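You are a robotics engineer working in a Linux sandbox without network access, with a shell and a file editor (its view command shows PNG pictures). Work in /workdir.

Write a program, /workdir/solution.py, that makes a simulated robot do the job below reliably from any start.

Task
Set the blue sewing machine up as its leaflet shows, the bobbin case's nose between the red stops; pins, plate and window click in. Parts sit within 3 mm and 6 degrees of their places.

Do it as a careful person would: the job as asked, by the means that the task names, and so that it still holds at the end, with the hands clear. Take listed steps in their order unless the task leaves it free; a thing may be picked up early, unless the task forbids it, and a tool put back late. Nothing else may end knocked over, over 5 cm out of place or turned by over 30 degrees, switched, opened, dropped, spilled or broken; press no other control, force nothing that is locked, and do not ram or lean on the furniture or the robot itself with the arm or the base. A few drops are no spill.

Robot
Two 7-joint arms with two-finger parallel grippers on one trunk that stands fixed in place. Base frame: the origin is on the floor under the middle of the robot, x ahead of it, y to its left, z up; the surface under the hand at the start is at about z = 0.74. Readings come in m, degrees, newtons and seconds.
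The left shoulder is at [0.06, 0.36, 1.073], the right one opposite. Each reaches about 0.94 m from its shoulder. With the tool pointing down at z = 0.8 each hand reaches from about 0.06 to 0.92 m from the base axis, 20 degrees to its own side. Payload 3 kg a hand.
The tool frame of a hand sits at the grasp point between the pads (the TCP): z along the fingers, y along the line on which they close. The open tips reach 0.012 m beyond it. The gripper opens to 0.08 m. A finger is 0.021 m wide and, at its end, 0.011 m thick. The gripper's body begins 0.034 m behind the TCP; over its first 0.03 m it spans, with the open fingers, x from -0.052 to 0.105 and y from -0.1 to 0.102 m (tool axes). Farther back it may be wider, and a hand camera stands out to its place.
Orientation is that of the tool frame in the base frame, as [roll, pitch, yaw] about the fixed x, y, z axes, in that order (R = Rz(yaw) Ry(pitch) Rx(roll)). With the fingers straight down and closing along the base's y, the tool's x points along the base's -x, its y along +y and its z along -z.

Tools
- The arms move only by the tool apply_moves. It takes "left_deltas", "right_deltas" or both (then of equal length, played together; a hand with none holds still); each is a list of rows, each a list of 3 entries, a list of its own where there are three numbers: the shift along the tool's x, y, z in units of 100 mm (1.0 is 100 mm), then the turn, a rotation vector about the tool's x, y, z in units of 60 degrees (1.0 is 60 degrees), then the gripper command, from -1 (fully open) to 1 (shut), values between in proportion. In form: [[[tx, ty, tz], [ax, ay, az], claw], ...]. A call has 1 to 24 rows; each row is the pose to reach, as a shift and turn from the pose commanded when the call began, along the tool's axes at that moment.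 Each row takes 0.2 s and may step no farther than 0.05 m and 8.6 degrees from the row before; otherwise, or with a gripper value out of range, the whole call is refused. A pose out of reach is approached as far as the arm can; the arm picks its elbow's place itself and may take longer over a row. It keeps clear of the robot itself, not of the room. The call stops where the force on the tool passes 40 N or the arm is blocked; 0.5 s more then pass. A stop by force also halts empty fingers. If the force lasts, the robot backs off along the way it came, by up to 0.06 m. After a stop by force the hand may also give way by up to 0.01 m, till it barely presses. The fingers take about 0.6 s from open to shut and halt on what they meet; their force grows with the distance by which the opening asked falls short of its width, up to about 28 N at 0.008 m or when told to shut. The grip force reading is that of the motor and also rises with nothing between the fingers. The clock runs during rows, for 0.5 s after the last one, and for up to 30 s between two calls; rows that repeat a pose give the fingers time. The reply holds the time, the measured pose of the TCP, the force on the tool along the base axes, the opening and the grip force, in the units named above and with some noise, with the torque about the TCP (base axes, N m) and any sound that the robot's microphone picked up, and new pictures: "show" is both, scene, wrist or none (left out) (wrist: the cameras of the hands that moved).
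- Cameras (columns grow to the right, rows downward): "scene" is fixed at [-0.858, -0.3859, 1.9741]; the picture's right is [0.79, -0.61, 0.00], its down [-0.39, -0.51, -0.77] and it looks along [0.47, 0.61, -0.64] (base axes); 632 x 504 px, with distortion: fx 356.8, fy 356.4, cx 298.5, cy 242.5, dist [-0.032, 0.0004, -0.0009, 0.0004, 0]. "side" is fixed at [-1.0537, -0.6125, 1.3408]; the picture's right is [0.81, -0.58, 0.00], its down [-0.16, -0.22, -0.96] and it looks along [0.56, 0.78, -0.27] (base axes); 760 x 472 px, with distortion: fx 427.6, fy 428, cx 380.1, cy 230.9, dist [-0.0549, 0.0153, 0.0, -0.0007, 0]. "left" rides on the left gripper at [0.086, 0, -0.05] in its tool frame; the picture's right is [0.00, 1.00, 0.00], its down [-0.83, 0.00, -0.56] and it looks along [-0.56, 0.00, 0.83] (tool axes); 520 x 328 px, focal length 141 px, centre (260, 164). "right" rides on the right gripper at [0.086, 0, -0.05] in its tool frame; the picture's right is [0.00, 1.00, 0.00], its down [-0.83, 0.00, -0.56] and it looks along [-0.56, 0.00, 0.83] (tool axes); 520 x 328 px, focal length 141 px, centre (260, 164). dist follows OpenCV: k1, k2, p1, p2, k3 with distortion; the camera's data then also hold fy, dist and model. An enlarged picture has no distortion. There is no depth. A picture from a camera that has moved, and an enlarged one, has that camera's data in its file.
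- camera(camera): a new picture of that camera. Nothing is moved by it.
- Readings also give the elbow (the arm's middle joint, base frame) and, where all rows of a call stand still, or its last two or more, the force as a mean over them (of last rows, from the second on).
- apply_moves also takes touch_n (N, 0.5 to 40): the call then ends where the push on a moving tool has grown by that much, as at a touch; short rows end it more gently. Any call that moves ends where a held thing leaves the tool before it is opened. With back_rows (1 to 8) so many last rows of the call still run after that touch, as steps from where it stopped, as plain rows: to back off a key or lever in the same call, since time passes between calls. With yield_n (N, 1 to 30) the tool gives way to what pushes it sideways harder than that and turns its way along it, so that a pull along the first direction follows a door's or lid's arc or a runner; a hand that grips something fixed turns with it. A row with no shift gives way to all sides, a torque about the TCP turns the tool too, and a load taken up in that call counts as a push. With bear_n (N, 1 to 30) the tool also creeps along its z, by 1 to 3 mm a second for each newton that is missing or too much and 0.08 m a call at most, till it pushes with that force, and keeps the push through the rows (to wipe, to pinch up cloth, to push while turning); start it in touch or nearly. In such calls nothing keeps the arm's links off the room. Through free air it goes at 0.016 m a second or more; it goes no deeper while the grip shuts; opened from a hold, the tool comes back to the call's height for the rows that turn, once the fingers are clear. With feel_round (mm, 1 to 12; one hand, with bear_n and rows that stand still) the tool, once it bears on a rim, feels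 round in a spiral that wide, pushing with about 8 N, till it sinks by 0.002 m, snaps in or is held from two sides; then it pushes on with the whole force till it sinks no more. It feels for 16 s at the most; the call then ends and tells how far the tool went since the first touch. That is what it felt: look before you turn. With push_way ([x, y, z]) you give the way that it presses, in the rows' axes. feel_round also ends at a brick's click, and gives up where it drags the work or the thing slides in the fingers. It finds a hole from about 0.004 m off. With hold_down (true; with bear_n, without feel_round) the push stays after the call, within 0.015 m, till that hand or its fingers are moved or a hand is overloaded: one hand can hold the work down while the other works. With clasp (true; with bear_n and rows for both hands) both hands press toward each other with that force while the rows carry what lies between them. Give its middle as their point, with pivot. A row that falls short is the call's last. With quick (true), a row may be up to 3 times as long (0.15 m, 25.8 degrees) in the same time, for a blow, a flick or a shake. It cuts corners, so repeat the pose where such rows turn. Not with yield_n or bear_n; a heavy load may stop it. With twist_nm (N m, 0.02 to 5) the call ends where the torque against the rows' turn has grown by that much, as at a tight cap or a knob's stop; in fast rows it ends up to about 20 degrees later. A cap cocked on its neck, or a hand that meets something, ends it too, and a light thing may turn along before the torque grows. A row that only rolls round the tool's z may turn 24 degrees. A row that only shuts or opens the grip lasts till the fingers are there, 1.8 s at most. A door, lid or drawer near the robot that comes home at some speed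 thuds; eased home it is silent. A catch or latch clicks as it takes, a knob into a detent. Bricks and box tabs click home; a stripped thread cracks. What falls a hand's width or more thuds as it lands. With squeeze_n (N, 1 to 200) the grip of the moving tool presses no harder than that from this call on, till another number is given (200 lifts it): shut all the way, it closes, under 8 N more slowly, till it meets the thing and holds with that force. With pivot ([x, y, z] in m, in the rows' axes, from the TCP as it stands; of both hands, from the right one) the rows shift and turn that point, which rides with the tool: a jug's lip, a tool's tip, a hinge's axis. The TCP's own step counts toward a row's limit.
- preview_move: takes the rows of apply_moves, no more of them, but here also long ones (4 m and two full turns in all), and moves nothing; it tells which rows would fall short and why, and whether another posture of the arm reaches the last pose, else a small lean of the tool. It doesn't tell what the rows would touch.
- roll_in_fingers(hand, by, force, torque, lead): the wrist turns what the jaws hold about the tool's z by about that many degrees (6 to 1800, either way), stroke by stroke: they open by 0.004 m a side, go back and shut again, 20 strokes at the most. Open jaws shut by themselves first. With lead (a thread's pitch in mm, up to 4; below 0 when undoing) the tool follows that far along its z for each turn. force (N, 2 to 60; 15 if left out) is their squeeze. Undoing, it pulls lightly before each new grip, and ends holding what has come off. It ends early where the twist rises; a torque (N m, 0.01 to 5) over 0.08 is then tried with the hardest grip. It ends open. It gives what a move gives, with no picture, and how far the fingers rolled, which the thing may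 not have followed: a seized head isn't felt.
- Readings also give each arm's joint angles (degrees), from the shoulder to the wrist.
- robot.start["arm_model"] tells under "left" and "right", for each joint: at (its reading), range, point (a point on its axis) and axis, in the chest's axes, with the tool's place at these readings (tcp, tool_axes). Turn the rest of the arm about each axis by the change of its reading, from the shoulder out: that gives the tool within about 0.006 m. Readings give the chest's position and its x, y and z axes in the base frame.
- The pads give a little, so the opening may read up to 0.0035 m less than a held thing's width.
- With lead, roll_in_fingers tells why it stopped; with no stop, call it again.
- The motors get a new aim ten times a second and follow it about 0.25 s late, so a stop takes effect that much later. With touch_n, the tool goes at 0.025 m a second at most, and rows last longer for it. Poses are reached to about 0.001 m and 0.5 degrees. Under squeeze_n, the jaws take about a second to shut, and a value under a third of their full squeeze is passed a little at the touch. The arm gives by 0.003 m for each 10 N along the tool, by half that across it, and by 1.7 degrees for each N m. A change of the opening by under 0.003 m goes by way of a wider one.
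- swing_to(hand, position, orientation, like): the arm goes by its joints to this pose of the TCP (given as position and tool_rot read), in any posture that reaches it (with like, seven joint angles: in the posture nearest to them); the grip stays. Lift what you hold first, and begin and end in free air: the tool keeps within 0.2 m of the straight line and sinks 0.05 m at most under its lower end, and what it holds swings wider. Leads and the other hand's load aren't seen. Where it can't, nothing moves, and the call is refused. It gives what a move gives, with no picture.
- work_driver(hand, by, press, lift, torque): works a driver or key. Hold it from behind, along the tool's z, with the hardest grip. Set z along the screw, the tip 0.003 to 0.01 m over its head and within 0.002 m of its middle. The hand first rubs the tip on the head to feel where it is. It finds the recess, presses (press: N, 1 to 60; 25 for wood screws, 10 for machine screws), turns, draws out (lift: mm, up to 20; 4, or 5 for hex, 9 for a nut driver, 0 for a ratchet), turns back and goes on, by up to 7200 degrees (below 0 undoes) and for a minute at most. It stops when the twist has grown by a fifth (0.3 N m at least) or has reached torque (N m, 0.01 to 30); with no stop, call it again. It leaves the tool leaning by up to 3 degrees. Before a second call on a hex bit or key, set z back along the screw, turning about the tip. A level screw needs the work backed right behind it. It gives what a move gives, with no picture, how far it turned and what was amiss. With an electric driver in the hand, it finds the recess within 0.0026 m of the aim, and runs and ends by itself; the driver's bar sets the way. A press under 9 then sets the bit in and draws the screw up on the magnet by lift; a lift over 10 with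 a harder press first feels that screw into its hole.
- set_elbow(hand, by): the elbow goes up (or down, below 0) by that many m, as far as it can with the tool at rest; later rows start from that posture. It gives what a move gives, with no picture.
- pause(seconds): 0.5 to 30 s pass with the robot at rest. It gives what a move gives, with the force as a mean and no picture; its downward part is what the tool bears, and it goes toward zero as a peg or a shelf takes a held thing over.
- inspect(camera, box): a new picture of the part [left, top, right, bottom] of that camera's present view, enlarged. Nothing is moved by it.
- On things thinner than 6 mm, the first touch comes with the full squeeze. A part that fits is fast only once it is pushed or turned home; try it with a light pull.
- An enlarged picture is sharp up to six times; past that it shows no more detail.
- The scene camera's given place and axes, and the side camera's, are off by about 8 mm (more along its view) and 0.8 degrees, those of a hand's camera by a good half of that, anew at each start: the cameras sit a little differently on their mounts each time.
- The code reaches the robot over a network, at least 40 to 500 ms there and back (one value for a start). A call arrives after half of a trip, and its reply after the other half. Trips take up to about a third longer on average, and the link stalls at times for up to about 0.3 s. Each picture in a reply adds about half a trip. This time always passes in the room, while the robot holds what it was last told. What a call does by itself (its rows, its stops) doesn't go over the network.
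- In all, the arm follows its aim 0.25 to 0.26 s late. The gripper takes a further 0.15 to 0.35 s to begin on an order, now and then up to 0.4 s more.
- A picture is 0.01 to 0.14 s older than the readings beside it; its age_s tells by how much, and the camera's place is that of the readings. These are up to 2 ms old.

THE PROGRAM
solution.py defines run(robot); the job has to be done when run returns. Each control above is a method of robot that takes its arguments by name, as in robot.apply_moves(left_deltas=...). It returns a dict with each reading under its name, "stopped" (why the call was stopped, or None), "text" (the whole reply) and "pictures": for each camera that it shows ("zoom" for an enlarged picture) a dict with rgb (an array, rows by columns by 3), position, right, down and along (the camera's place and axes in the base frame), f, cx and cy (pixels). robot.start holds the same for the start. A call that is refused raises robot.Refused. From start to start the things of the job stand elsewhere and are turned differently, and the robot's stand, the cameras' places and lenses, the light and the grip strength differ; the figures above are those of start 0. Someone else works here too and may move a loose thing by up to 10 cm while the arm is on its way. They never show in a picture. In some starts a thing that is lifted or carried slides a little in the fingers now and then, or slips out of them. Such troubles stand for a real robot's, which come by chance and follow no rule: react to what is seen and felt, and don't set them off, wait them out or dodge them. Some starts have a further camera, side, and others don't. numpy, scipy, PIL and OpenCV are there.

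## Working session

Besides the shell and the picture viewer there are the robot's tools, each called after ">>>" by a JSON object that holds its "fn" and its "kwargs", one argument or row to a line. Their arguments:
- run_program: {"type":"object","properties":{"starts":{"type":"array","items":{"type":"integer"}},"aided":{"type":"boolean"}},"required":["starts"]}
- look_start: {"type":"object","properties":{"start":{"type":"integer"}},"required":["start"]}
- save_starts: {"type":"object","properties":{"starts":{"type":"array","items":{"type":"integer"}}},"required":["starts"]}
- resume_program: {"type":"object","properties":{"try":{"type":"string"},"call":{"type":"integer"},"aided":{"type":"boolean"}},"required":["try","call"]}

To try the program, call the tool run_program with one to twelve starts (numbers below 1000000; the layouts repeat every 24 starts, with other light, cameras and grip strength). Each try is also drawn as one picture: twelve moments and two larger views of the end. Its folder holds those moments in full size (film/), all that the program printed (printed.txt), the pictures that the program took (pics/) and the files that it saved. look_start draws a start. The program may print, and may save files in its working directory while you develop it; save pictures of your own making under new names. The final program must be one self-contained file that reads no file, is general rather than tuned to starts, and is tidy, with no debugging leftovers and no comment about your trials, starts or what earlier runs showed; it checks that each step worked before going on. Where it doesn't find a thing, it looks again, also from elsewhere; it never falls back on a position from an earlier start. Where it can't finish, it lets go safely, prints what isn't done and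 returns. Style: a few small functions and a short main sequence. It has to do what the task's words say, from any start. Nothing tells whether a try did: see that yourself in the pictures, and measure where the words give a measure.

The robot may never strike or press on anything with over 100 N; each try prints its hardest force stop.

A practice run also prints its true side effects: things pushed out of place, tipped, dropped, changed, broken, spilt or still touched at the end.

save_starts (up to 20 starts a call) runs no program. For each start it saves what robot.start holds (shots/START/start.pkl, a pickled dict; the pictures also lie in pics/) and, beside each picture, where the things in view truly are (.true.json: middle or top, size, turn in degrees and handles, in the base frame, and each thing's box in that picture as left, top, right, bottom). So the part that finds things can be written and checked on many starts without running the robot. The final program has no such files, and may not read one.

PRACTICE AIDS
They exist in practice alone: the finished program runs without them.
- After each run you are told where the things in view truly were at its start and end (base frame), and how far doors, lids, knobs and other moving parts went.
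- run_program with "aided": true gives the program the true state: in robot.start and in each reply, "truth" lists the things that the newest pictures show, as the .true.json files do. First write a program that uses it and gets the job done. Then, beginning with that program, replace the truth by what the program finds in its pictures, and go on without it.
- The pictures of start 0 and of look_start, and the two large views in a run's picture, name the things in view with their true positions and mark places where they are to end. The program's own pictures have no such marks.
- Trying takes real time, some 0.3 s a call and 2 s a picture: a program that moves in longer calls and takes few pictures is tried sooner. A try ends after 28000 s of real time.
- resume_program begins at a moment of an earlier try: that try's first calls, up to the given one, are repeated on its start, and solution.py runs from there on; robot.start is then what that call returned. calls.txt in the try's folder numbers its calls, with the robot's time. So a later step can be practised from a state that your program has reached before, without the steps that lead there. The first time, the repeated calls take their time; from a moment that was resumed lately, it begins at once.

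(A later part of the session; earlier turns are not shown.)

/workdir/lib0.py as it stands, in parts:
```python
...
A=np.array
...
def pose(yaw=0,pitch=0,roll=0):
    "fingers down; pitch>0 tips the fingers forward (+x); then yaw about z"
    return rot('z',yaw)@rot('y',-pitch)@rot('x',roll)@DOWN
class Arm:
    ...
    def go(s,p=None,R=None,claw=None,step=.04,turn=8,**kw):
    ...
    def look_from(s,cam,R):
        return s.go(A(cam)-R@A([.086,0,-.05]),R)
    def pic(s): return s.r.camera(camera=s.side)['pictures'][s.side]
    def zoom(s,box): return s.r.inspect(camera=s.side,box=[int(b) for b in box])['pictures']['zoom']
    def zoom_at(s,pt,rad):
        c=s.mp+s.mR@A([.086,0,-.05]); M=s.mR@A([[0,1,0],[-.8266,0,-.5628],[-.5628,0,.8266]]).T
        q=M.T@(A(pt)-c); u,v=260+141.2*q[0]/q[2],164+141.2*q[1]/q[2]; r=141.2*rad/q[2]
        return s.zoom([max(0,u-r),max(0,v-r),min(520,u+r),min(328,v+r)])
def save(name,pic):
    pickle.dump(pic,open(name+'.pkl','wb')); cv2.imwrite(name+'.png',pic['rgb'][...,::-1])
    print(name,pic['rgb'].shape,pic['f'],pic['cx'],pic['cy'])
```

>>> {"fn": "run_program", "kwargs": {
  "starts": [0],
  "aided": true
}}

```text
start 0: the program ran to its end; ended at 8 s after 8 calls; force stops 0; side effects: none; picture: runs/003_start0/film.png
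truly, at the start (base frame, m): rotary hook middle [0.564, 0.068, 0.746], turned -2.0 degrees; bobbin case middle [0.568, 0.171, 0.746], turned 163.0 degrees; wound bobbin middle [0.561, 0.228, 0.746], turned -105.0 degrees; bare bobbin middle [0.564, 0.324, 0.746], turned -115.0 degrees; flat-bed attachment middle [0.812, 0.263, 0.766], turned 92.0 degrees; spool felt middle [0.69, 0.18, 0.755], turned -90.0 degrees; spool felt middle [0.69, 0.11, 0.755], turned -90.0 degrees; sewing cone middle [0.804, 0.398, 0.788], turned 13.0 degrees; thread spool middle [0.712, 0.015, 0.768], turned 77.0 degrees; spool holder middle [0.63, 0.004, 0.746], turned -112.0 degrees; hook plate middle [0.69, 0.315, 0.755], turned -90.0 degrees; bobbin window middle [0.69, 0.235, 0.758], turned -90.0 degrees; spool pin middle [0.837, 0.102, 0.793], turned -86.0 degrees; spool pin middle [0.84, 0.047, 0.793], turned -86.0 degrees; blue sewing machine stitch dial middle [0.665, -0.312, 0.875], turned to 0.0 degrees (shut 0.0, open 240.0); blue sewing machine handwheel middle [0.708, -0.374, 0.925], turned to 0.0 degrees (shut 0.0, open 360.0)
truly, at the end (base frame, m): rotary hook middle [0.564, 0.068, 0.746], turned -2.0 degrees; bobbin case middle [0.568, 0.171, 0.746], turned 163.0 degrees; wound bobbin middle [0.561, 0.228, 0.746], turned -105.0 degrees; bare bobbin middle [0.564, 0.324, 0.746], turned -115.0 degrees; flat-bed attachment middle [0.812, 0.263, 0.766], turned 92.0 degrees; spool felt middle [0.69, 0.18, 0.755], turned -90.0 degrees; spool felt middle [0.69, 0.11, 0.755], turned -90.0 degrees; sewing cone middle [0.804, 0.398, 0.788], turned 13.0 degrees; thread spool middle [0.712, 0.015, 0.768], turned 77.0 degrees; spool holder middle [0.63, 0.004, 0.746], turned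 -112.0 degrees; hook plate middle [0.69, 0.315, 0.755], turned -90.0 degrees; bobbin window middle [0.69, 0.235, 0.758], turned -90.0 degrees; spool pin middle [0.837, 0.102, 0.793], turned -86.0 degrees; spool pin middle [0.84, 0.047, 0.793], turned -86.0 degrees; leaflet middle [0.984, 0.2, 0.873], turned -90.0 degrees; blue sewing machine handwheel middle [0.708, -0.374, 0.925], turned to 0.0 degrees (shut 0.0, open 360.0)
truly, parts that move: blue sewing machine stitch dial turns from 0 (shut) to 240 (open) degrees: 0 at the start, 0 to 0 on the way, 0 at the end; blue sewing machine handwheel turns from 0 (shut) to 360 (open) degrees: 0 at the start, 0 to 0 on the way, 0 at the end
clock: 4.4
left_position: [0.6927, 0.2504, 1.0152]
left_tool_rot: [179.7, 9.7, -179.9]
left_force: [-0.5, 0.5, 0.4]
left_wrist_torque: [-0.02, -0.03, -0.02]
left_gripper_width: 0.0798
left_grasp_force: 0.1
left_joint angles: [4.6, 14.7, 6.0, 110.3, -4.9, 45.6, 13.5]
left_elbow: [0.2177, 0.3405, 1.3578]
right_position: [0.4505, -0.3992, 1.1005]
right_tool_rot: [-180.0, 0.0, -180.0]
right_force: [-0.5, -0.2, 0.5]
right_wrist_torque: [0.01, 0.0, 0.04]
right_gripper_width: 0.0802
right_grasp_force: 0.1
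right_joint angles: [2.1, -28.9, -7.0, 142.9, -3.7, 65.9, -2.5]
right_elbow: [-0.02, -0.3748, 1.3872]
left joints allow a turn about the tool's z of: [230.0, -110.0]
chest position: [-0.0003, 0.0002, 1.073]
chest axes: [[1.0, -0.0001, 0.0002], [0.0001, 1.0, -0.0001], [-0.0002, 0.0001, 1.0]]
a0 (328, 520, 3) 141.2 260.0 164.0
3.7574002742767334
a1 (328, 520, 3) 289.6 260.0 131.2
4.528221845626831
clock: 7.3
left_position: [0.7735, 0.2499, 1.0538]
left_tool_rot: [-179.9, 49.9, -180.0]
left_force: [0.4, 0.4, -1.2]
left_wrist_torque: [0.03, 0.02, 0.02]
left_gripper_width: 0.0798
left_grasp_force: 0.1
left_joint angles: [25.3, 20.7, -22.8, 113.8, -39.6, -3.6, 48.1]
left_elbow: [0.2384, 0.3106, 1.3416]
right_position: [0.4507, -0.3993, 1.1003]
right_tool_rot: [-180.0, 0.0, -180.0]
right_force: [0.4, 0.4, 0.1]
right_wrist_torque: [0.01, 0.0, -0.02]
right_gripper_width: 0.0802
right_grasp_force: 0.0
right_joint angles: [2.1, -28.9, -7.0, 142.9, -3.7, 65.9, -2.5]
right_elbow: [-0.02, -0.3748, 1.3872]
left joints allow a turn about the tool's z of: [280.0, -160.0]
chest position: [-0.0001, -0.0, 1.073]
chest axes: [[1.0, -0.0001, 0.0], [0.0001, 1.0, 0.0], [0.0, 0.0, 1.0]]
a2 (328, 520, 3) 141.2 260.0 164.0
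a3 (328, 520, 3) 289.6 260.0 131.2
```

```bash
cd /workdir; ls -R runs | head -50; cat runs/003_start0/calls.txt; ls
```

```text
runs:
003_start0

runs/003_start0:
a0.pkl
a0.png
a1.pkl
a1.png
a2.pkl
a2.png
a3.pkl
a3.png
calls.txt
film
film.png
pics
printed.txt
solution.py

runs/003_start0/film:
00_0s.png
01_0s.png
02_0s.png
03_5s.png
04_5s.png
05_5s.png
06_5s.png
07_5s.png
08_5s.png
09_8s.png
10_8s.png
11_8s.png

runs/003_start0/pics:
000_left.json
000_left.png
000_right.json
000_right.png
000_scene.json
000_scene.png
000_side.json
000_side.png
005_left.json
005_left.png
006_zoom.json
006_zoom.png
008_left.json
008_left.png
009_zoom.json
009_zoom.png
1 2.8 s apply_moves
2 4.4 s apply_moves
3 5.2 s apply_moves
4 5.2 s camera
5 5.3 s inspect
6 7.3 s apply_moves
7 7.4 s camera
8 7.5 s inspect
e1.py
lib0.py
pics
runs
shots
solution.py
start0
tab.py
v
```

View /workdir/runs/003_start0/a0.png

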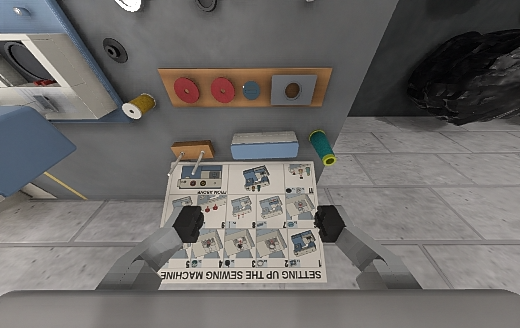

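View /workdir/runs/003_start0/a3.png

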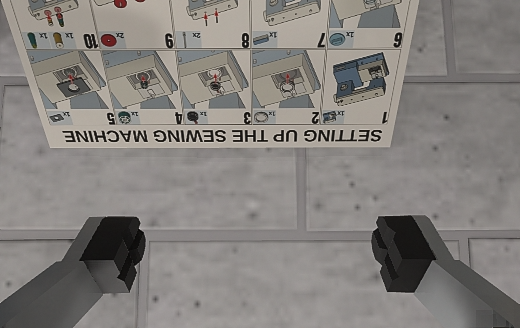

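```bash
cd /workdir; cat > e2.py <<'E'
def run(robot):
    L=Arm(robot,'left'); Rr=Arm(robot,'right')
    Rr.go([.45,-.45,1.1])
    rep=L.look_from([.74,.2,.97],pose(0,38)); L.go()
    save('b',L.pic())
    k=0
    for v in range(85,230,50):
        for u in range(145,370,80):
            save(f'b{k}',L.zoom([u,v,u+87,v+55])); k+=1
    L.go([.5,.2,1.1],pose())
    L.look_from([.48,-.12,.98],pose(0,5)); L.go()
    save('m0',L.pic())
    save('m1',L.zoom_at([.7,-.13,.8],.06))
    L.look_from([.45,-.2,.92],pose(0,40)); L.go()
    save('m2',L.pic())
    save('m3',L.zoom_at([.7,-.2,.87],.16))
    save('m4',L.zoom_at([.7,-.12,.83],.07))
E
cat lib0.py e2.py > solution.py
```

```text
(no output)
```

>>> {"fn": "run_program", "kwargs": {
  "starts": [0]
}}

```text
start 0: the program ran to its end; ended at 17 s after 23 calls; force stops 0; side effects: none; picture: runs/004_start0/film.png
truly, at the start (base frame, m): rotary hook middle [0.564, 0.068, 0.746], turned -2.0 degrees; bobbin case middle [0.568, 0.171, 0.746], turned 163.0 degrees; wound bobbin middle [0.561, 0.228, 0.746], turned -105.0 degrees; bare bobbin middle [0.564, 0.324, 0.746], turned -115.0 degrees; flat-bed attachment middle [0.812, 0.263, 0.766], turned 92.0 degrees; spool felt middle [0.69, 0.18, 0.755], turned -90.0 degrees; spool felt middle [0.69, 0.11, 0.755], turned -90.0 degrees; sewing cone middle [0.804, 0.398, 0.788], turned 13.0 degrees; thread spool middle [0.712, 0.015, 0.768], turned 77.0 degrees; spool holder middle [0.63, 0.004, 0.746], turned -112.0 degrees; hook plate middle [0.69, 0.315, 0.755], turned -90.0 degrees; bobbin window middle [0.69, 0.235, 0.758], turned -90.0 degrees; spool pin middle [0.837, 0.102, 0.793], turned -86.0 degrees; spool pin middle [0.84, 0.047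, 0.793], turned -86.0 degrees; blue sewing machine stitch dial middle [0.665, -0.312, 0.875], turned to 0.0 degrees (shut 0.0, open 240.0); blue sewing machine handwheel middle [0.708, -0.374, 0.925], turned to 0.0 degrees (shut 0.0, open 360.0)
truly, at the end (base frame, m): rotary hook middle [0.564, 0.068, 0.746], turned -2.0 degrees; bobbin case middle [0.568, 0.171, 0.746], turned 163.0 degrees; wound bobbin middle [0.561, 0.228, 0.746], turned -105.0 degrees; flat-bed attachment middle [0.812, 0.263, 0.766], turned 92.0 degrees; spool felt middle [0.69, 0.18, 0.755], turned -90.0 degrees; spool felt middle [0.69, 0.11, 0.755], turned -90.0 degrees; sewing cone middle [0.804, 0.398, 0.788], turned 13.0 degrees; thread spool middle [0.712, 0.015, 0.768], turned 77.0 degrees; spool holder middle [0.63, 0.004, 0.746], turned -112.0 degrees; hook plate middle [0.69, 0.315, 0.755], turned -90.0 degrees; bobbin window middle [0.69, 0.235, 0.758], turned -90.0 degrees; spool pin middle [0.837, 0.102, 0.793], turned -86.0 degrees; spool pin middle [0.84, 0.047, 0.793], turned -86.0 degrees; blue sewing machine stitch dial middle [0.665, -0.312, 0.875], turned to 0.0 degrees (shut 0.0, open 240.0); blue sewing machine middle [0.658, -0.2, 0.869], turned -90.0 degrees; blue sewing machine handwheel middle [0.708, -0.374, 0.925], turned to 0.0 degrees (shut 0.0, open 360.0)
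truly, parts that move: blue sewing machine stitch dial turns from 0 (shut) to 240 (open) degrees: 0 at the start, 0 to 0 on the way, 0 at the end; blue sewing machine handwheel turns from 0 (shut) to 360 (open) degrees: 0 at the start, 0 to 0 on the way, 0 at the end
b (328, 520, 3) 141.2 260.0 164.0
b0 (328, 520, 3) 842.3 686.4 471.1
b1 (328, 520, 3) 842.3 209.3 471.1
b2 (328, 520, 3) 842.3 -267.8 471.1
b3 (328, 520, 3) 842.3 686.4 172.9
b4 (328, 520, 3) 842.3 209.3 172.9
b5 (328, 520, 3) 842.3 -267.8 172.9
b6 (328, 520, 3) 842.3 686.4 -125.2
b7 (328, 520, 3) 842.3 209.3 -125.2
b8 (328, 520, 3) 842.3 -267.8 -125.2
m0 (328, 520, 3) 141.2 260.0 164.0
m1 (328, 520, 3) 759.5 284.2 16.1
m2 (328, 520, 3) 141.2 260.0 164.0
m3 (328, 520, 3) 261.7 260.9 144.5
m4 (328, 520, 3) 617.7 76.3 209.9
```

```bash
cd /workdir; python3 -c "
import pickle,numpy as np,cv2
d='runs/004_start0/'
W,H=1480,930
out=np.zeros((H,W,3),np.uint8)
for k in range(9):
    p=pickle.load(open(d+f'b{k}.pkl','rb'))
    x=int(round(686.4-p['cx']));y=int(round(471.1-p['cy']))
    out[y:y+328,x:x+520]=p['rgb']
cv2.imwrite('v/leaf.png',out[::-1,::-1,::-1])
ims=[pickle.load(open(d+f'm{k}.pkl','rb'))['rgb'][::-1,::-1,::-1] for k in (0,1,3,4)]
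cv2.imwrite('v/a.png',cv2.resize(np.vstack([np.hstack(ims[:2]),np.hstack(ims[2:])]),None,fx=1.4,fy=1.4,interpolation=cv2.INTER_CUBIC))
"
```

```text
(no output)
```

View /workdir/v/leaf.png

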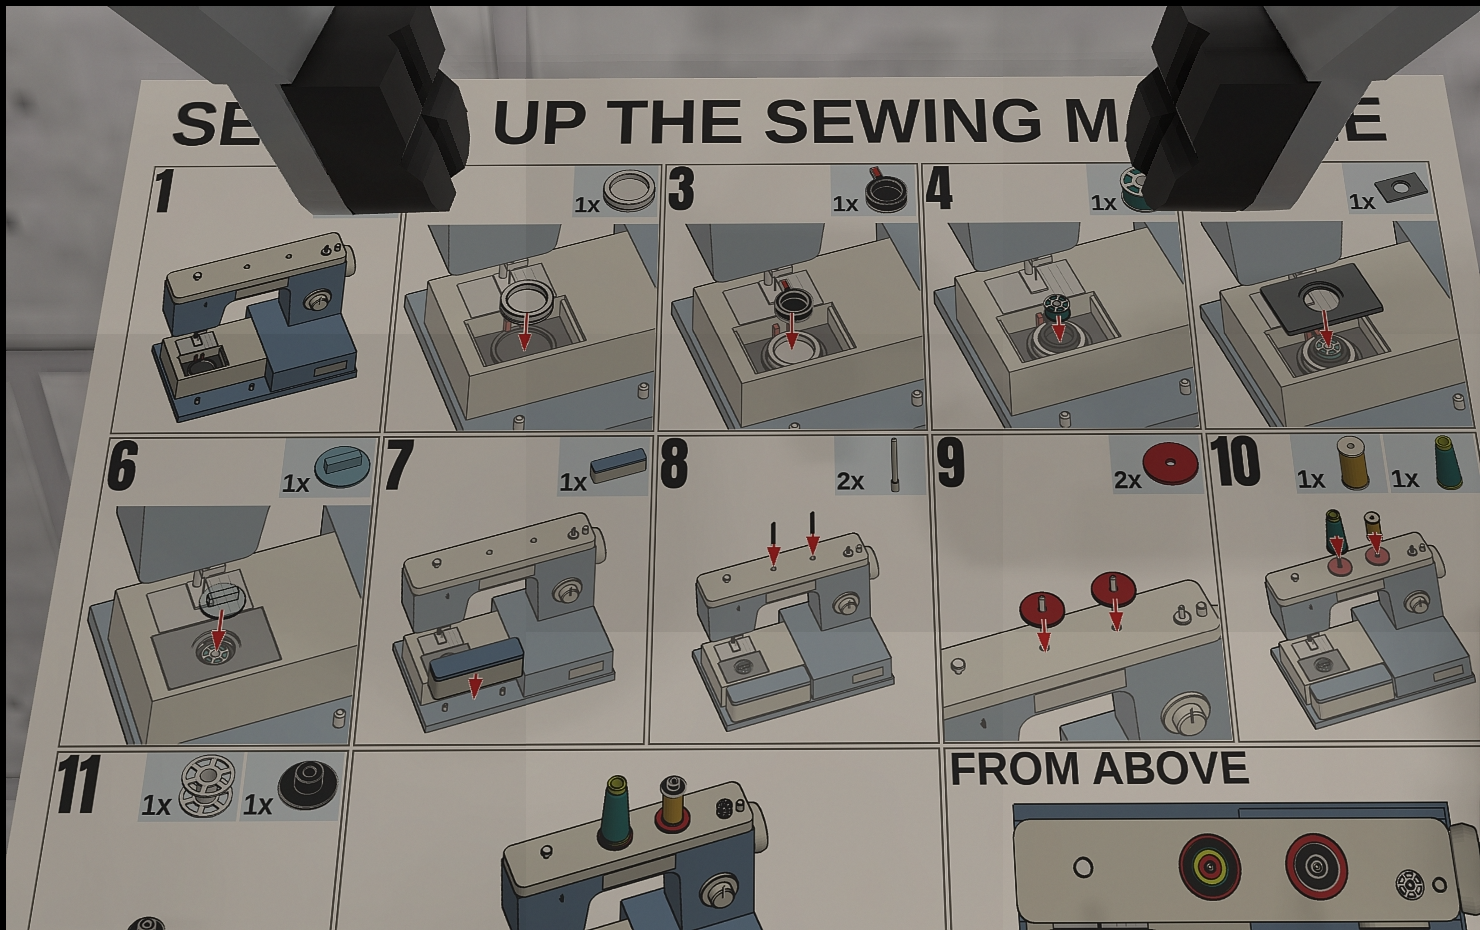

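View /workdir/v/a.png

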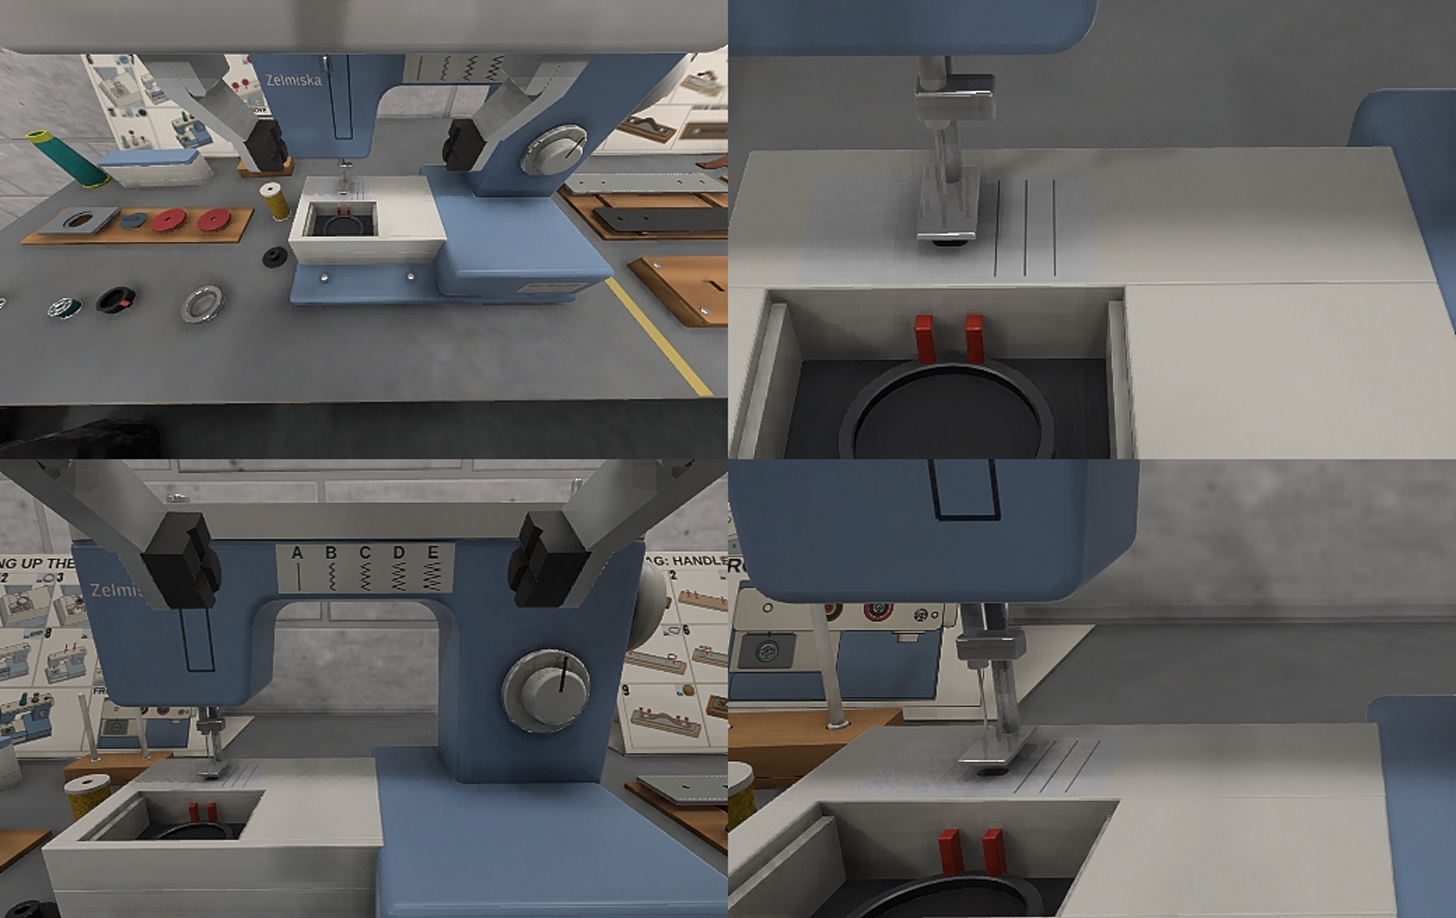

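View /workdir/runs/004_start0/film.png

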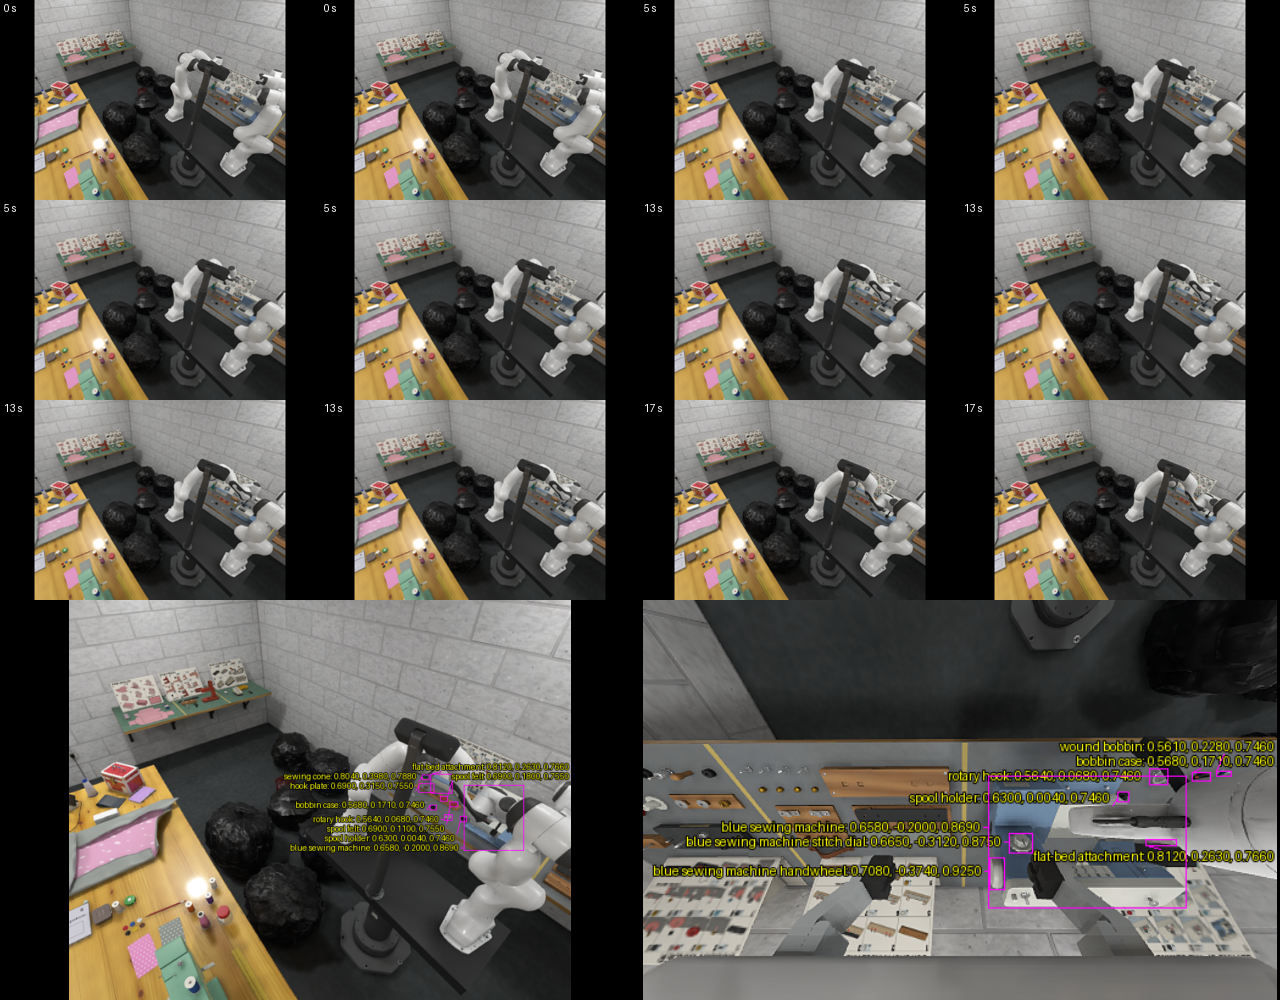

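```bash
cd /workdir; grep -o '{"name": "blue sewing machine",[^}]*}' shots/2/pics/*.true.json | head -1; grep -o '{"name": "small parts board",[^}]*}' shots/21/pics/*.true.json | head -1
cat >> lib0.py <<'E'
def aim(arm,pt,dist,yaw=0,pitch=0,lean=0):
    "put the camera dist from pt, with pt lean degrees from the optical axis (toward the fingers)"
    R=pose(yaw,pitch); a=np.radians(34.25+lean)
    d=R@A([-np.sin(a),0,np.cos(a)])
    arm.look_from(A(pt)-dist*d,R); arm.go()
    e=np.linalg.norm(arm.mp-arm.p)
    if e>.003: print('short by',round(e,4),pt,yaw,pitch)
def snap(arm,name,pic=None):
    pic=pic or arm.pic(); pic=dict(pic); pic['tp']=arm.mp; pic['tR']=arm.mR
    pickle.dump(pic,open(name+'.pkl','wb'))
E
cat > e3.py <<'E'
def run(robot):
    L=Arm(robot,'left'); Rr=Arm(robot,'right')
    Rr.go([.35,-.5,1.15])
    k=0
    for yaw,pitch in [(0,-25),(50,-25),(80,0),(40,0),(0,0),(-40,0),(-40,-25),(0,15)]:
        aim(L,[.65,.22,.75],.3,yaw,pitch,-10); snap(L,f'c{k}'); k+=1
    parts=dict(hook=[.564,.068,.746],case=[.568,.171,.746],wound=[.561,.228,.746],bare=[.564,.324,.746],holder=[.63,.004,.746],
       felt=[.69,.18,.755],window=[.69,.235,.758],plate=[.69,.315,.755])
    for n,p in parts.items():
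        aim(L,p,.17,0,-10,-24); snap(L,n+'_top',L.zoom_at(p,.035))
        aim(L,p,.17,0,25,-5); snap(L,n+'_side',L.zoom_at(p,.03))
    L.go([.6,.25,1.0],pose())
    parts=dict(att=[.812,.263,.766],cone=[.804,.398,.788],pins=[.838,.075,.793],spool=[.712,.015,.768])
    for n,p in parts.items():
        aim(L,p,.22,0,0,-25); snap(L,n+'_top',L.zoom_at(p,.06))
        aim(L,p,.22,0,35,-10); snap(L,n+'_side',L.zoom_at(p,.06))
        L.go(L.p+[0,0,.1])
    L.look_from([.74,.2,.97],pose(0,28)); L.go()
    for i,y in enumerate((.32,.2,.08)): snap(L,f'leaf{i}',L.zoom_at([.965,y,.785],.05))
    L.go([.5,.1,1.12],pose())
    well=[.645,-.1,.79]
    for i,(yaw,pitch,lean) in enumerate([(0,0,0),(0,20,-30),(-35,10,-10),(35,10,-10),(0,30,0)]):
        aim(L,well,.24,yaw,pitch,lean); snap(L,f'mw{i}'); snap(L,f'well{i}',L.zoom_at(well,.045)); snap(L,f'pegs{i}',L.zoom_at([.595,-.13,.755],.06))
    L.go([.5,-.1,1.12],pose())
    for i,(y,pitch,lean) in enumerate([(-.15,0,-25),(-.26,0,-25),(-.2,35,-5)]):
        aim(L,[.71,y,.98],.17,0,pitch,lean); snap(L,f'mt{i}')
        for j,yy in enumerate((-.18,-.25,-.33)): snap(L,f'top{i}{j}',L.zoom_at([.71,yy,.98],.04))
E
cat lib0.py e3.py > solution.py
```

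```text
shots/2/pics/000_left.true.json:{"name": "blue sewing machine", "centre": [0.658, -0.2, 0.869], "size": [0.331, 0.194, 0.258], "yaw": -90.0, "tilt": 0, "foot_top_z": [0.74, 0.998], "box": [0, 123, 179, 248]}
shots/21/pics/000_left.true.json:{"name": "small parts board", "centre": [0.687, 0.148, 0.746], "size": [0.32, 0.07, 0.013], "yaw": -94.0, "tilt": 0, "foot_top_z": [0.74, 0.753], "box": [160, 122, 276, 151]}
```

>>> {"fn": "run_program", "kwargs": {
  "starts": [0]
}}

```text
start 0: the program ran to its end; ended at 134 s after 152 calls; force stops 1, the hardest at 40 N; side effects: none; picture: runs/005_start0/film.png
truly, at the start (base frame, m): rotary hook middle [0.564, 0.068, 0.746], turned -2.0 degrees; bobbin case middle [0.568, 0.171, 0.746], turned 163.0 degrees; wound bobbin middle [0.561, 0.228, 0.746], turned -105.0 degrees; bare bobbin middle [0.564, 0.324, 0.746], turned -115.0 degrees; flat-bed attachment middle [0.812, 0.263, 0.766], turned 92.0 degrees; spool felt middle [0.69, 0.18, 0.755], turned -90.0 degrees; spool felt middle [0.69, 0.11, 0.755], turned -90.0 degrees; sewing cone middle [0.804, 0.398, 0.788], turned 13.0 degrees; thread spool middle [0.712, 0.015, 0.768], turned 77.0 degrees; spool holder middle [0.63, 0.004, 0.746], turned -112.0 degrees; hook plate middle [0.69, 0.315, 0.755], turned -90.0 degrees; bobbin window middle [0.69, 0.235, 0.758], turned -90.0 degrees; spool pin middle [0.837, 0.102, 0.793], turned -86.0 degrees; spool pin middle [0.84, 0.047, 0.793], turned -86.0 degrees; blue sewing machine stitch dial middle [0.665, -0.312, 0.875], turned to 0.0 degrees (shut 0.0, open 240.0); blue sewing machine handwheel middle [0.708, -0.374, 0.925], turned to 0.0 degrees (shut 0.0, open 360.0)
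truly, at the end (base frame, m): rotary hook middle [0.564, 0.068, 0.746], turned -2.0 degrees; bobbin case middle [0.568, 0.171, 0.746], turned 163.0 degrees; wound bobbin middle [0.561, 0.228, 0.746], turned -105.0 degrees; bare bobbin middle [0.564, 0.324, 0.746], turned -115.0 degrees; flat-bed attachment middle [0.812, 0.263, 0.766], turned 92.0 degrees; spool felt middle [0.69, 0.18, 0.755], turned -90.0 degrees; spool felt middle [0.69, 0.11, 0.755], turned -90.0 degrees; sewing cone middle [0.804, 0.398, 0.788], turned 13.0 degrees; thread spool middle [0.712, 0.015, 0.768], turned 77.0 degrees; spool holder middle [0.63, 0.004, 0.746], turned -112.0 degrees; hook plate middle [0.69, 0.315, 0.755], turned -90.0 degrees; bobbin window middle [0.69, 0.235, 0.758], turned -90.0 degrees; spool pin middle [0.837, 0.102, 0.793], turned -86.0 degrees; spool pin middle [0.84, 0.047, 0.793], turned -86.0 degrees; blue sewing machine middle [0.658, -0.201, 0.869], turned -90.0 degrees; blue sewing machine stitch dial middle [0.665, -0.313, 0.875], turned to 0.0 degrees (shut 0.0, open 240.0)
truly, parts that move: blue sewing machine stitch dial turns from 0 (shut) to 240 (open) degrees: 0 at the start, 0 to 0 on the way, 0 at the end; blue sewing machine handwheel turns from 0 (shut) to 360 (open) degrees: 0 at the start, 0 to 0 on the way, 0 at the end
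STOP stopped in row 10 (left hand): the force on the tool passed its limit at 40 N (the readings are from after the stop); the commanded pose is now the measured one
short by 0.0051 [0.812, 0.263, 0.766] 0 0
short by 0.0066 [0.812, 0.263, 0.766] 0 35
short by 0.0054 [0.804, 0.398, 0.788] 0 0
short by 0.0067 [0.804, 0.398, 0.788] 0 35
short by 0.071 [0.838, 0.075, 0.793] 0 0
short by 0.0669 [0.838, 0.075, 0.793] 0 35
short by 0.0681 [0.712, 0.015, 0.768] 0 0
short by 0.069 [0.712, 0.015, 0.768] 0 35
short by 0.0722 [0.645, -0.1, 0.79] 0 0
short by 0.0738 [0.645, -0.1, 0.79] 0 20
short by 0.0713 [0.645, -0.1, 0.79] -35 10
short by 0.0712 [0.645, -0.1, 0.79] 35 10
short by 0.0725 [0.645, -0.1, 0.79] 0 30
short by 0.0829 [0.71, -0.15, 0.98] 0 0
short by 0.1792 [0.71, -0.26, 0.98] 0 0
short by 0.1775 [0.71, -0.2, 0.98] 0 35
```

```bash
cd /workdir; cat > sheet.py <<'E'
import sys,pickle,numpy as np,cv2
def sheet(d,names,cols=4,crop=True,scale=1,out='v/a.png'):
    ims=[]
    for n in names:
        p=pickle.load(open(f'{d}/{n}.pkl','rb')); im=p['rgb'][::-1,::-1,::-1]
        if crop: im=im[:,96:424]
        im=cv2.resize(im,None,fx=scale,fy=scale,interpolation=cv2.INTER_CUBIC if scale>1 else cv2.INTER_AREA)
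        cv2.putText(im,n,(3,14),0,.5,(0,255,255),1); ims.append(im)
    while len(ims)%cols: ims.append(ims[0]*0)
    cv2.imwrite(out,np.vstack([np.hstack(ims[i:i+cols]) for i in range(0,len(ims),cols)]))
if __name__=='__main__':
    sheet(sys.argv[1],sys.argv[5:],int(sys.argv[2]),int(sys.argv[3]),float(sys.argv[4]))
E
python3 sheet.py runs/005_start0 4 1 1 {hook,case,wound,bare,holder,felt,window,plate}_{top,side}
```

```text
(no output)
```

View /workdir/v/a.png

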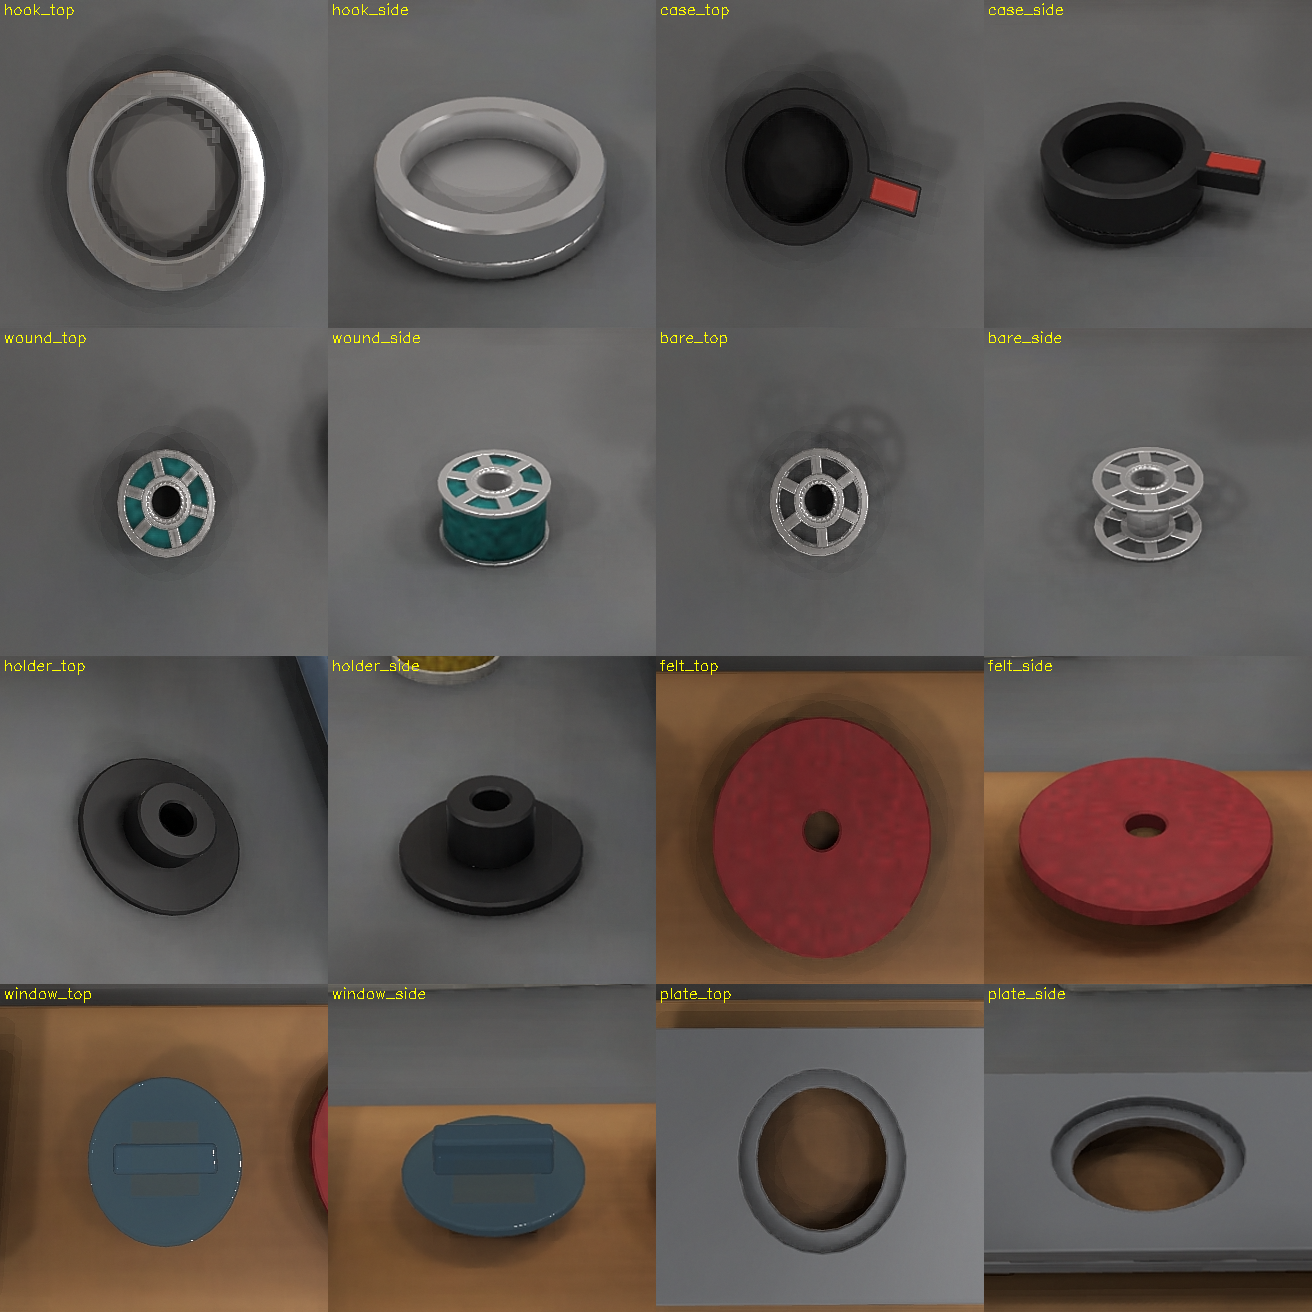

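```bash
cd /workdir; python3 sheet.py runs/005_start0 3 0 1 att_top att_side cone_top cone_side pins_side spool_side leaf0 leaf1 leaf2
```

```text
(no output)
```

View /workdir/v/a.png

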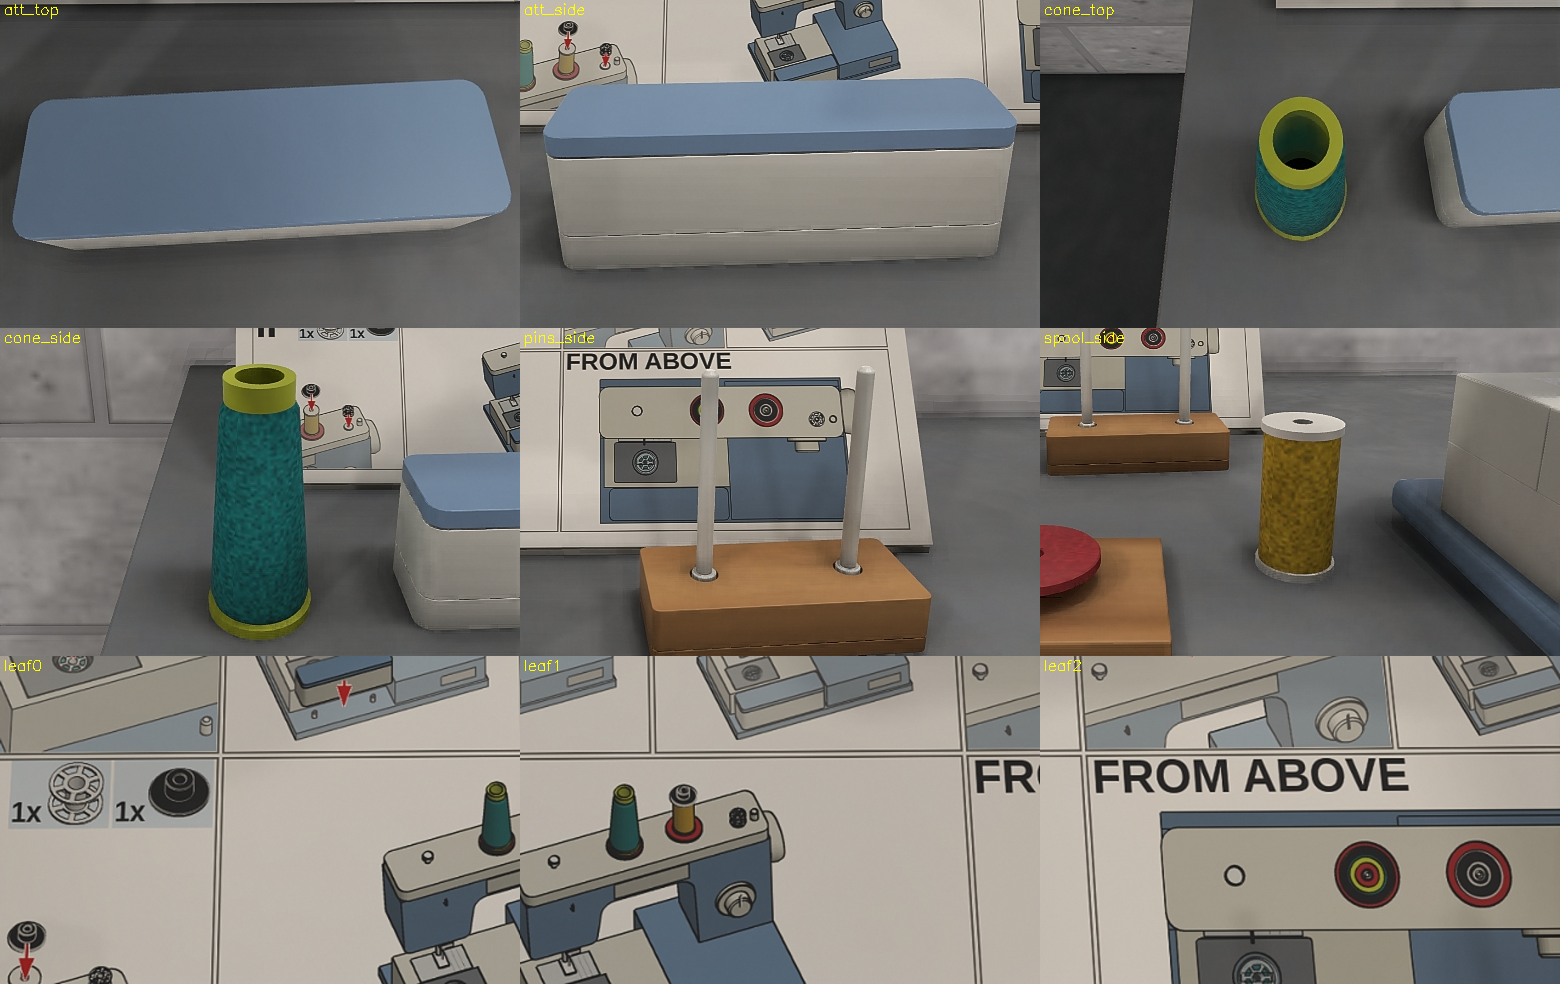

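```bash
cd /workdir; cat > cal0.py <<'E'
import pickle,numpy as np,cv2,itertools,time,sys
from scipy.spatial.transform import Rotation as Rot
from scipy.optimize import least_squares
A=np.array
def axes(p):
    M=np.stack([p['right'],p['down'],p['along']],1); u,_,v=np.linalg.svd(M); return u@v
def feats(p):
    g=cv2.cvtColor(p['rgb'],cv2.COLOR_RGB2GRAY)
    k,d=cv2.SIFT_create(1500,contrastThreshold=.015,enable_precise_upscale=True).detectAndCompute(g,None)
    uv=A([x.pt for x in k]); 
    keep=(uv[:,1]<200) if p['f']<150 else np.ones(len(uv),bool)
    return uv[keep],d[keep]
def calib(P,free=6):
    F=[feats(p) for p in P]; M=[axes(p) for p in P]
    I,J,a,b=[],[],[],[]
    for i,j in itertools.combinations(range(len(P)),2):
        for m,n in cv2.BFMatcher().knnMatch(F[i][1],F[j][1],k=2):
            if m.distance<.75*n.distance:
                I.append(i);J.append(j);a.append(F[i][0][m.queryIdx]);b.append(F[j][0][m.trainIdx])
    I,J,a,b=map(A,(I,J,a,b)); M=A(M); C=A([p['position'] for p in P]); f=A([p['f'] for p in P]); c=A([[p['cx'],p['cy']] for p in P])
    def res(x):
        x=np.r_[x,np.zeros(10-len(x))]
        dR=Rot.from_rotvec(x[3:6]).as_matrix(); CC=C+M@x[:3]; MM=M@dR
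        def ray(k,uv):
            q=(uv-c[k]+x[7:9])/f[k,None]/(1+x[6]); q=q*(1+x[9]*(q**2).sum(1,keepdims=True))
            return np.einsum('nij,nj->ni',MM[k],np.c_[q,np.ones(len(q))])
        r1,r2=ray(I,a),ray(J,b); t=CC[J]-CC[I]
        e=(np.cross(r1,r2)*t).sum(1)
        g1=np.einsum('nji,nj->ni',MM[I],np.cross(r2,t))[:,:2]/f[I,None]; g2=np.einsum('nji,nj->ni',MM[J],np.cross(t,r1))[:,:2]/f[J,None]
        return e/np.sqrt((g1**2).sum(1)+(g2**2).sum(1))
    x=np.zeros(free)
    for s in (2,.5,.25):
        r=least_squares(res,x,loss='cauchy',f_scale=s,x_scale=.01); x=r.x
    e=res(x); cov=np.linalg.inv(r.jac.T@r.jac)*.25**2
    print(len(e),(abs(e)<.5).sum(),'med',np.median(abs(e)).round(3),'t',(x[:3]*1e3).round(2),'r',np.degrees(x[3:6]).round(3),x[6:].round(4),'sd',(np.sqrt(np.diag(cov))[:3]*1e3).round(2),np.degrees(np.sqrt(np.diag(cov))[3:6]).round(3))
    return x
if __name__=='__main__':
    d='runs/005_start0/'
    P=[pickle.load(open(d+f'c{k}.pkl','rb')) for k in range(8)]
    for n in (6,7,9,10): calib(P,n)
    calib(P[::2]);calib(P[1::2])
    P2=[pickle.load(open(d+f'mw{k}.pkl','rb')) for k in range(5)]+[pickle.load(open(d+f'mt{k}.pkl','rb')) for k in range(3)]
    calib(P2);calib(P+P2); calib(P+P2,10)
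    for p in P[:3]: print(p['tR'].T@(p['position']-p['tp']),(p['tR'].T@axes(p)).round(4).tolist())
E
python3 cal0.py
```

```text
614 260 med 0.615 t [ -0.46 -15.41  95.03] r [0.044 0.217 0.428] [] sd [0.02 1.47 9.01] [0.047 0.026 0.06 ]
614 265 med 0.638 t [-0.34 -9.78 59.79] r [-0.029  0.198  0.287] [0.0256] sd [ 0.04  2.66 16.44] [0.047 0.026 0.059]
614 282 med 0.605 t [-0.31 -7.36 44.83] r [ 0.231 -0.119  0.217] [0.0051 0.9575 1.3818] sd [ 0.05  3.01 18.52] [0.063 0.095 0.058]
614 614 med 0.0 t [    46683.59   1986491.79 -12166574.01] r [  8.317   5.226 -66.831] [ 4.86235319e+05  2.03359610e+03 -9.09259000e+01 -1.02713810e+03] sd [8.33202742e+07 3.42795910e+09 2.09877077e+10] [ 213.566  475.557 5770.982]
108 44 med 0.764 t [ -0.59 -24.52 151.19] r [0.198 0.326 0.269] [] sd [0.02 1.43 8.72] [0.051 0.058 0.088]
108 35 med 1.062 t [ 20.25 -25.08 141.8 ] r [-0.045 -6.051 -1.219] [] sd [ 2.97  4.13 23.61] [0.106 0.074 0.104]
743 440 med 0.294 t [0.92 2.41 1.8 ] r [ 0.122 -0.019  0.368] [] sd [0.55 0.66 0.49] [0.073 0.1   0.046]
1907 830 med 0.754 t [-0.69  3.64  1.26] r [0.162 0.205 0.275] [] sd [0.04 0.28 0.24] [0.034 0.018 0.022]
1907 1907 med 0.0 t [ 3.68278149e+08  3.75645996e+07 -6.48626137e+07] r [-37.447 -74.999  53.408] [ 1.07772277e+06 -2.84512820e+03  5.36926800e+02 -9.77047300e+02] sd [1.10718135e+11 2.49644007e+10 3.93801351e+10] [5307.994 3560.354 4697.747]
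[ 8.64014365e-02 -3.41597999e-07 -5.05178362e-02] [[0.0006, -0.8272, -0.5619], [1.0, 0.0009, -0.0002], [0.0007, -0.5619, 0.8272]]
[ 0.08634332  0.00018776 -0.05065506] [[-0.0003, -0.8272, -0.5619], [1.0, -0.0007, 0.0005], [-0.0008, -0.5619, 0.8272]]
[ 8.62469819e-02  3.34094688e-05 -5.03996726e-02] [[-0.0002, -0.8264, -0.5631], [1.0, 0.0001, -0.0005], [0.0005, -0.5631, 0.8264]]
```

```bash
cd /workdir; python3 sheet.py runs/005_start0 3 0 1 well0 well2 well3 pegs0 pegs4 mt0 top01 top02 top22
```

```text
(no output)
```

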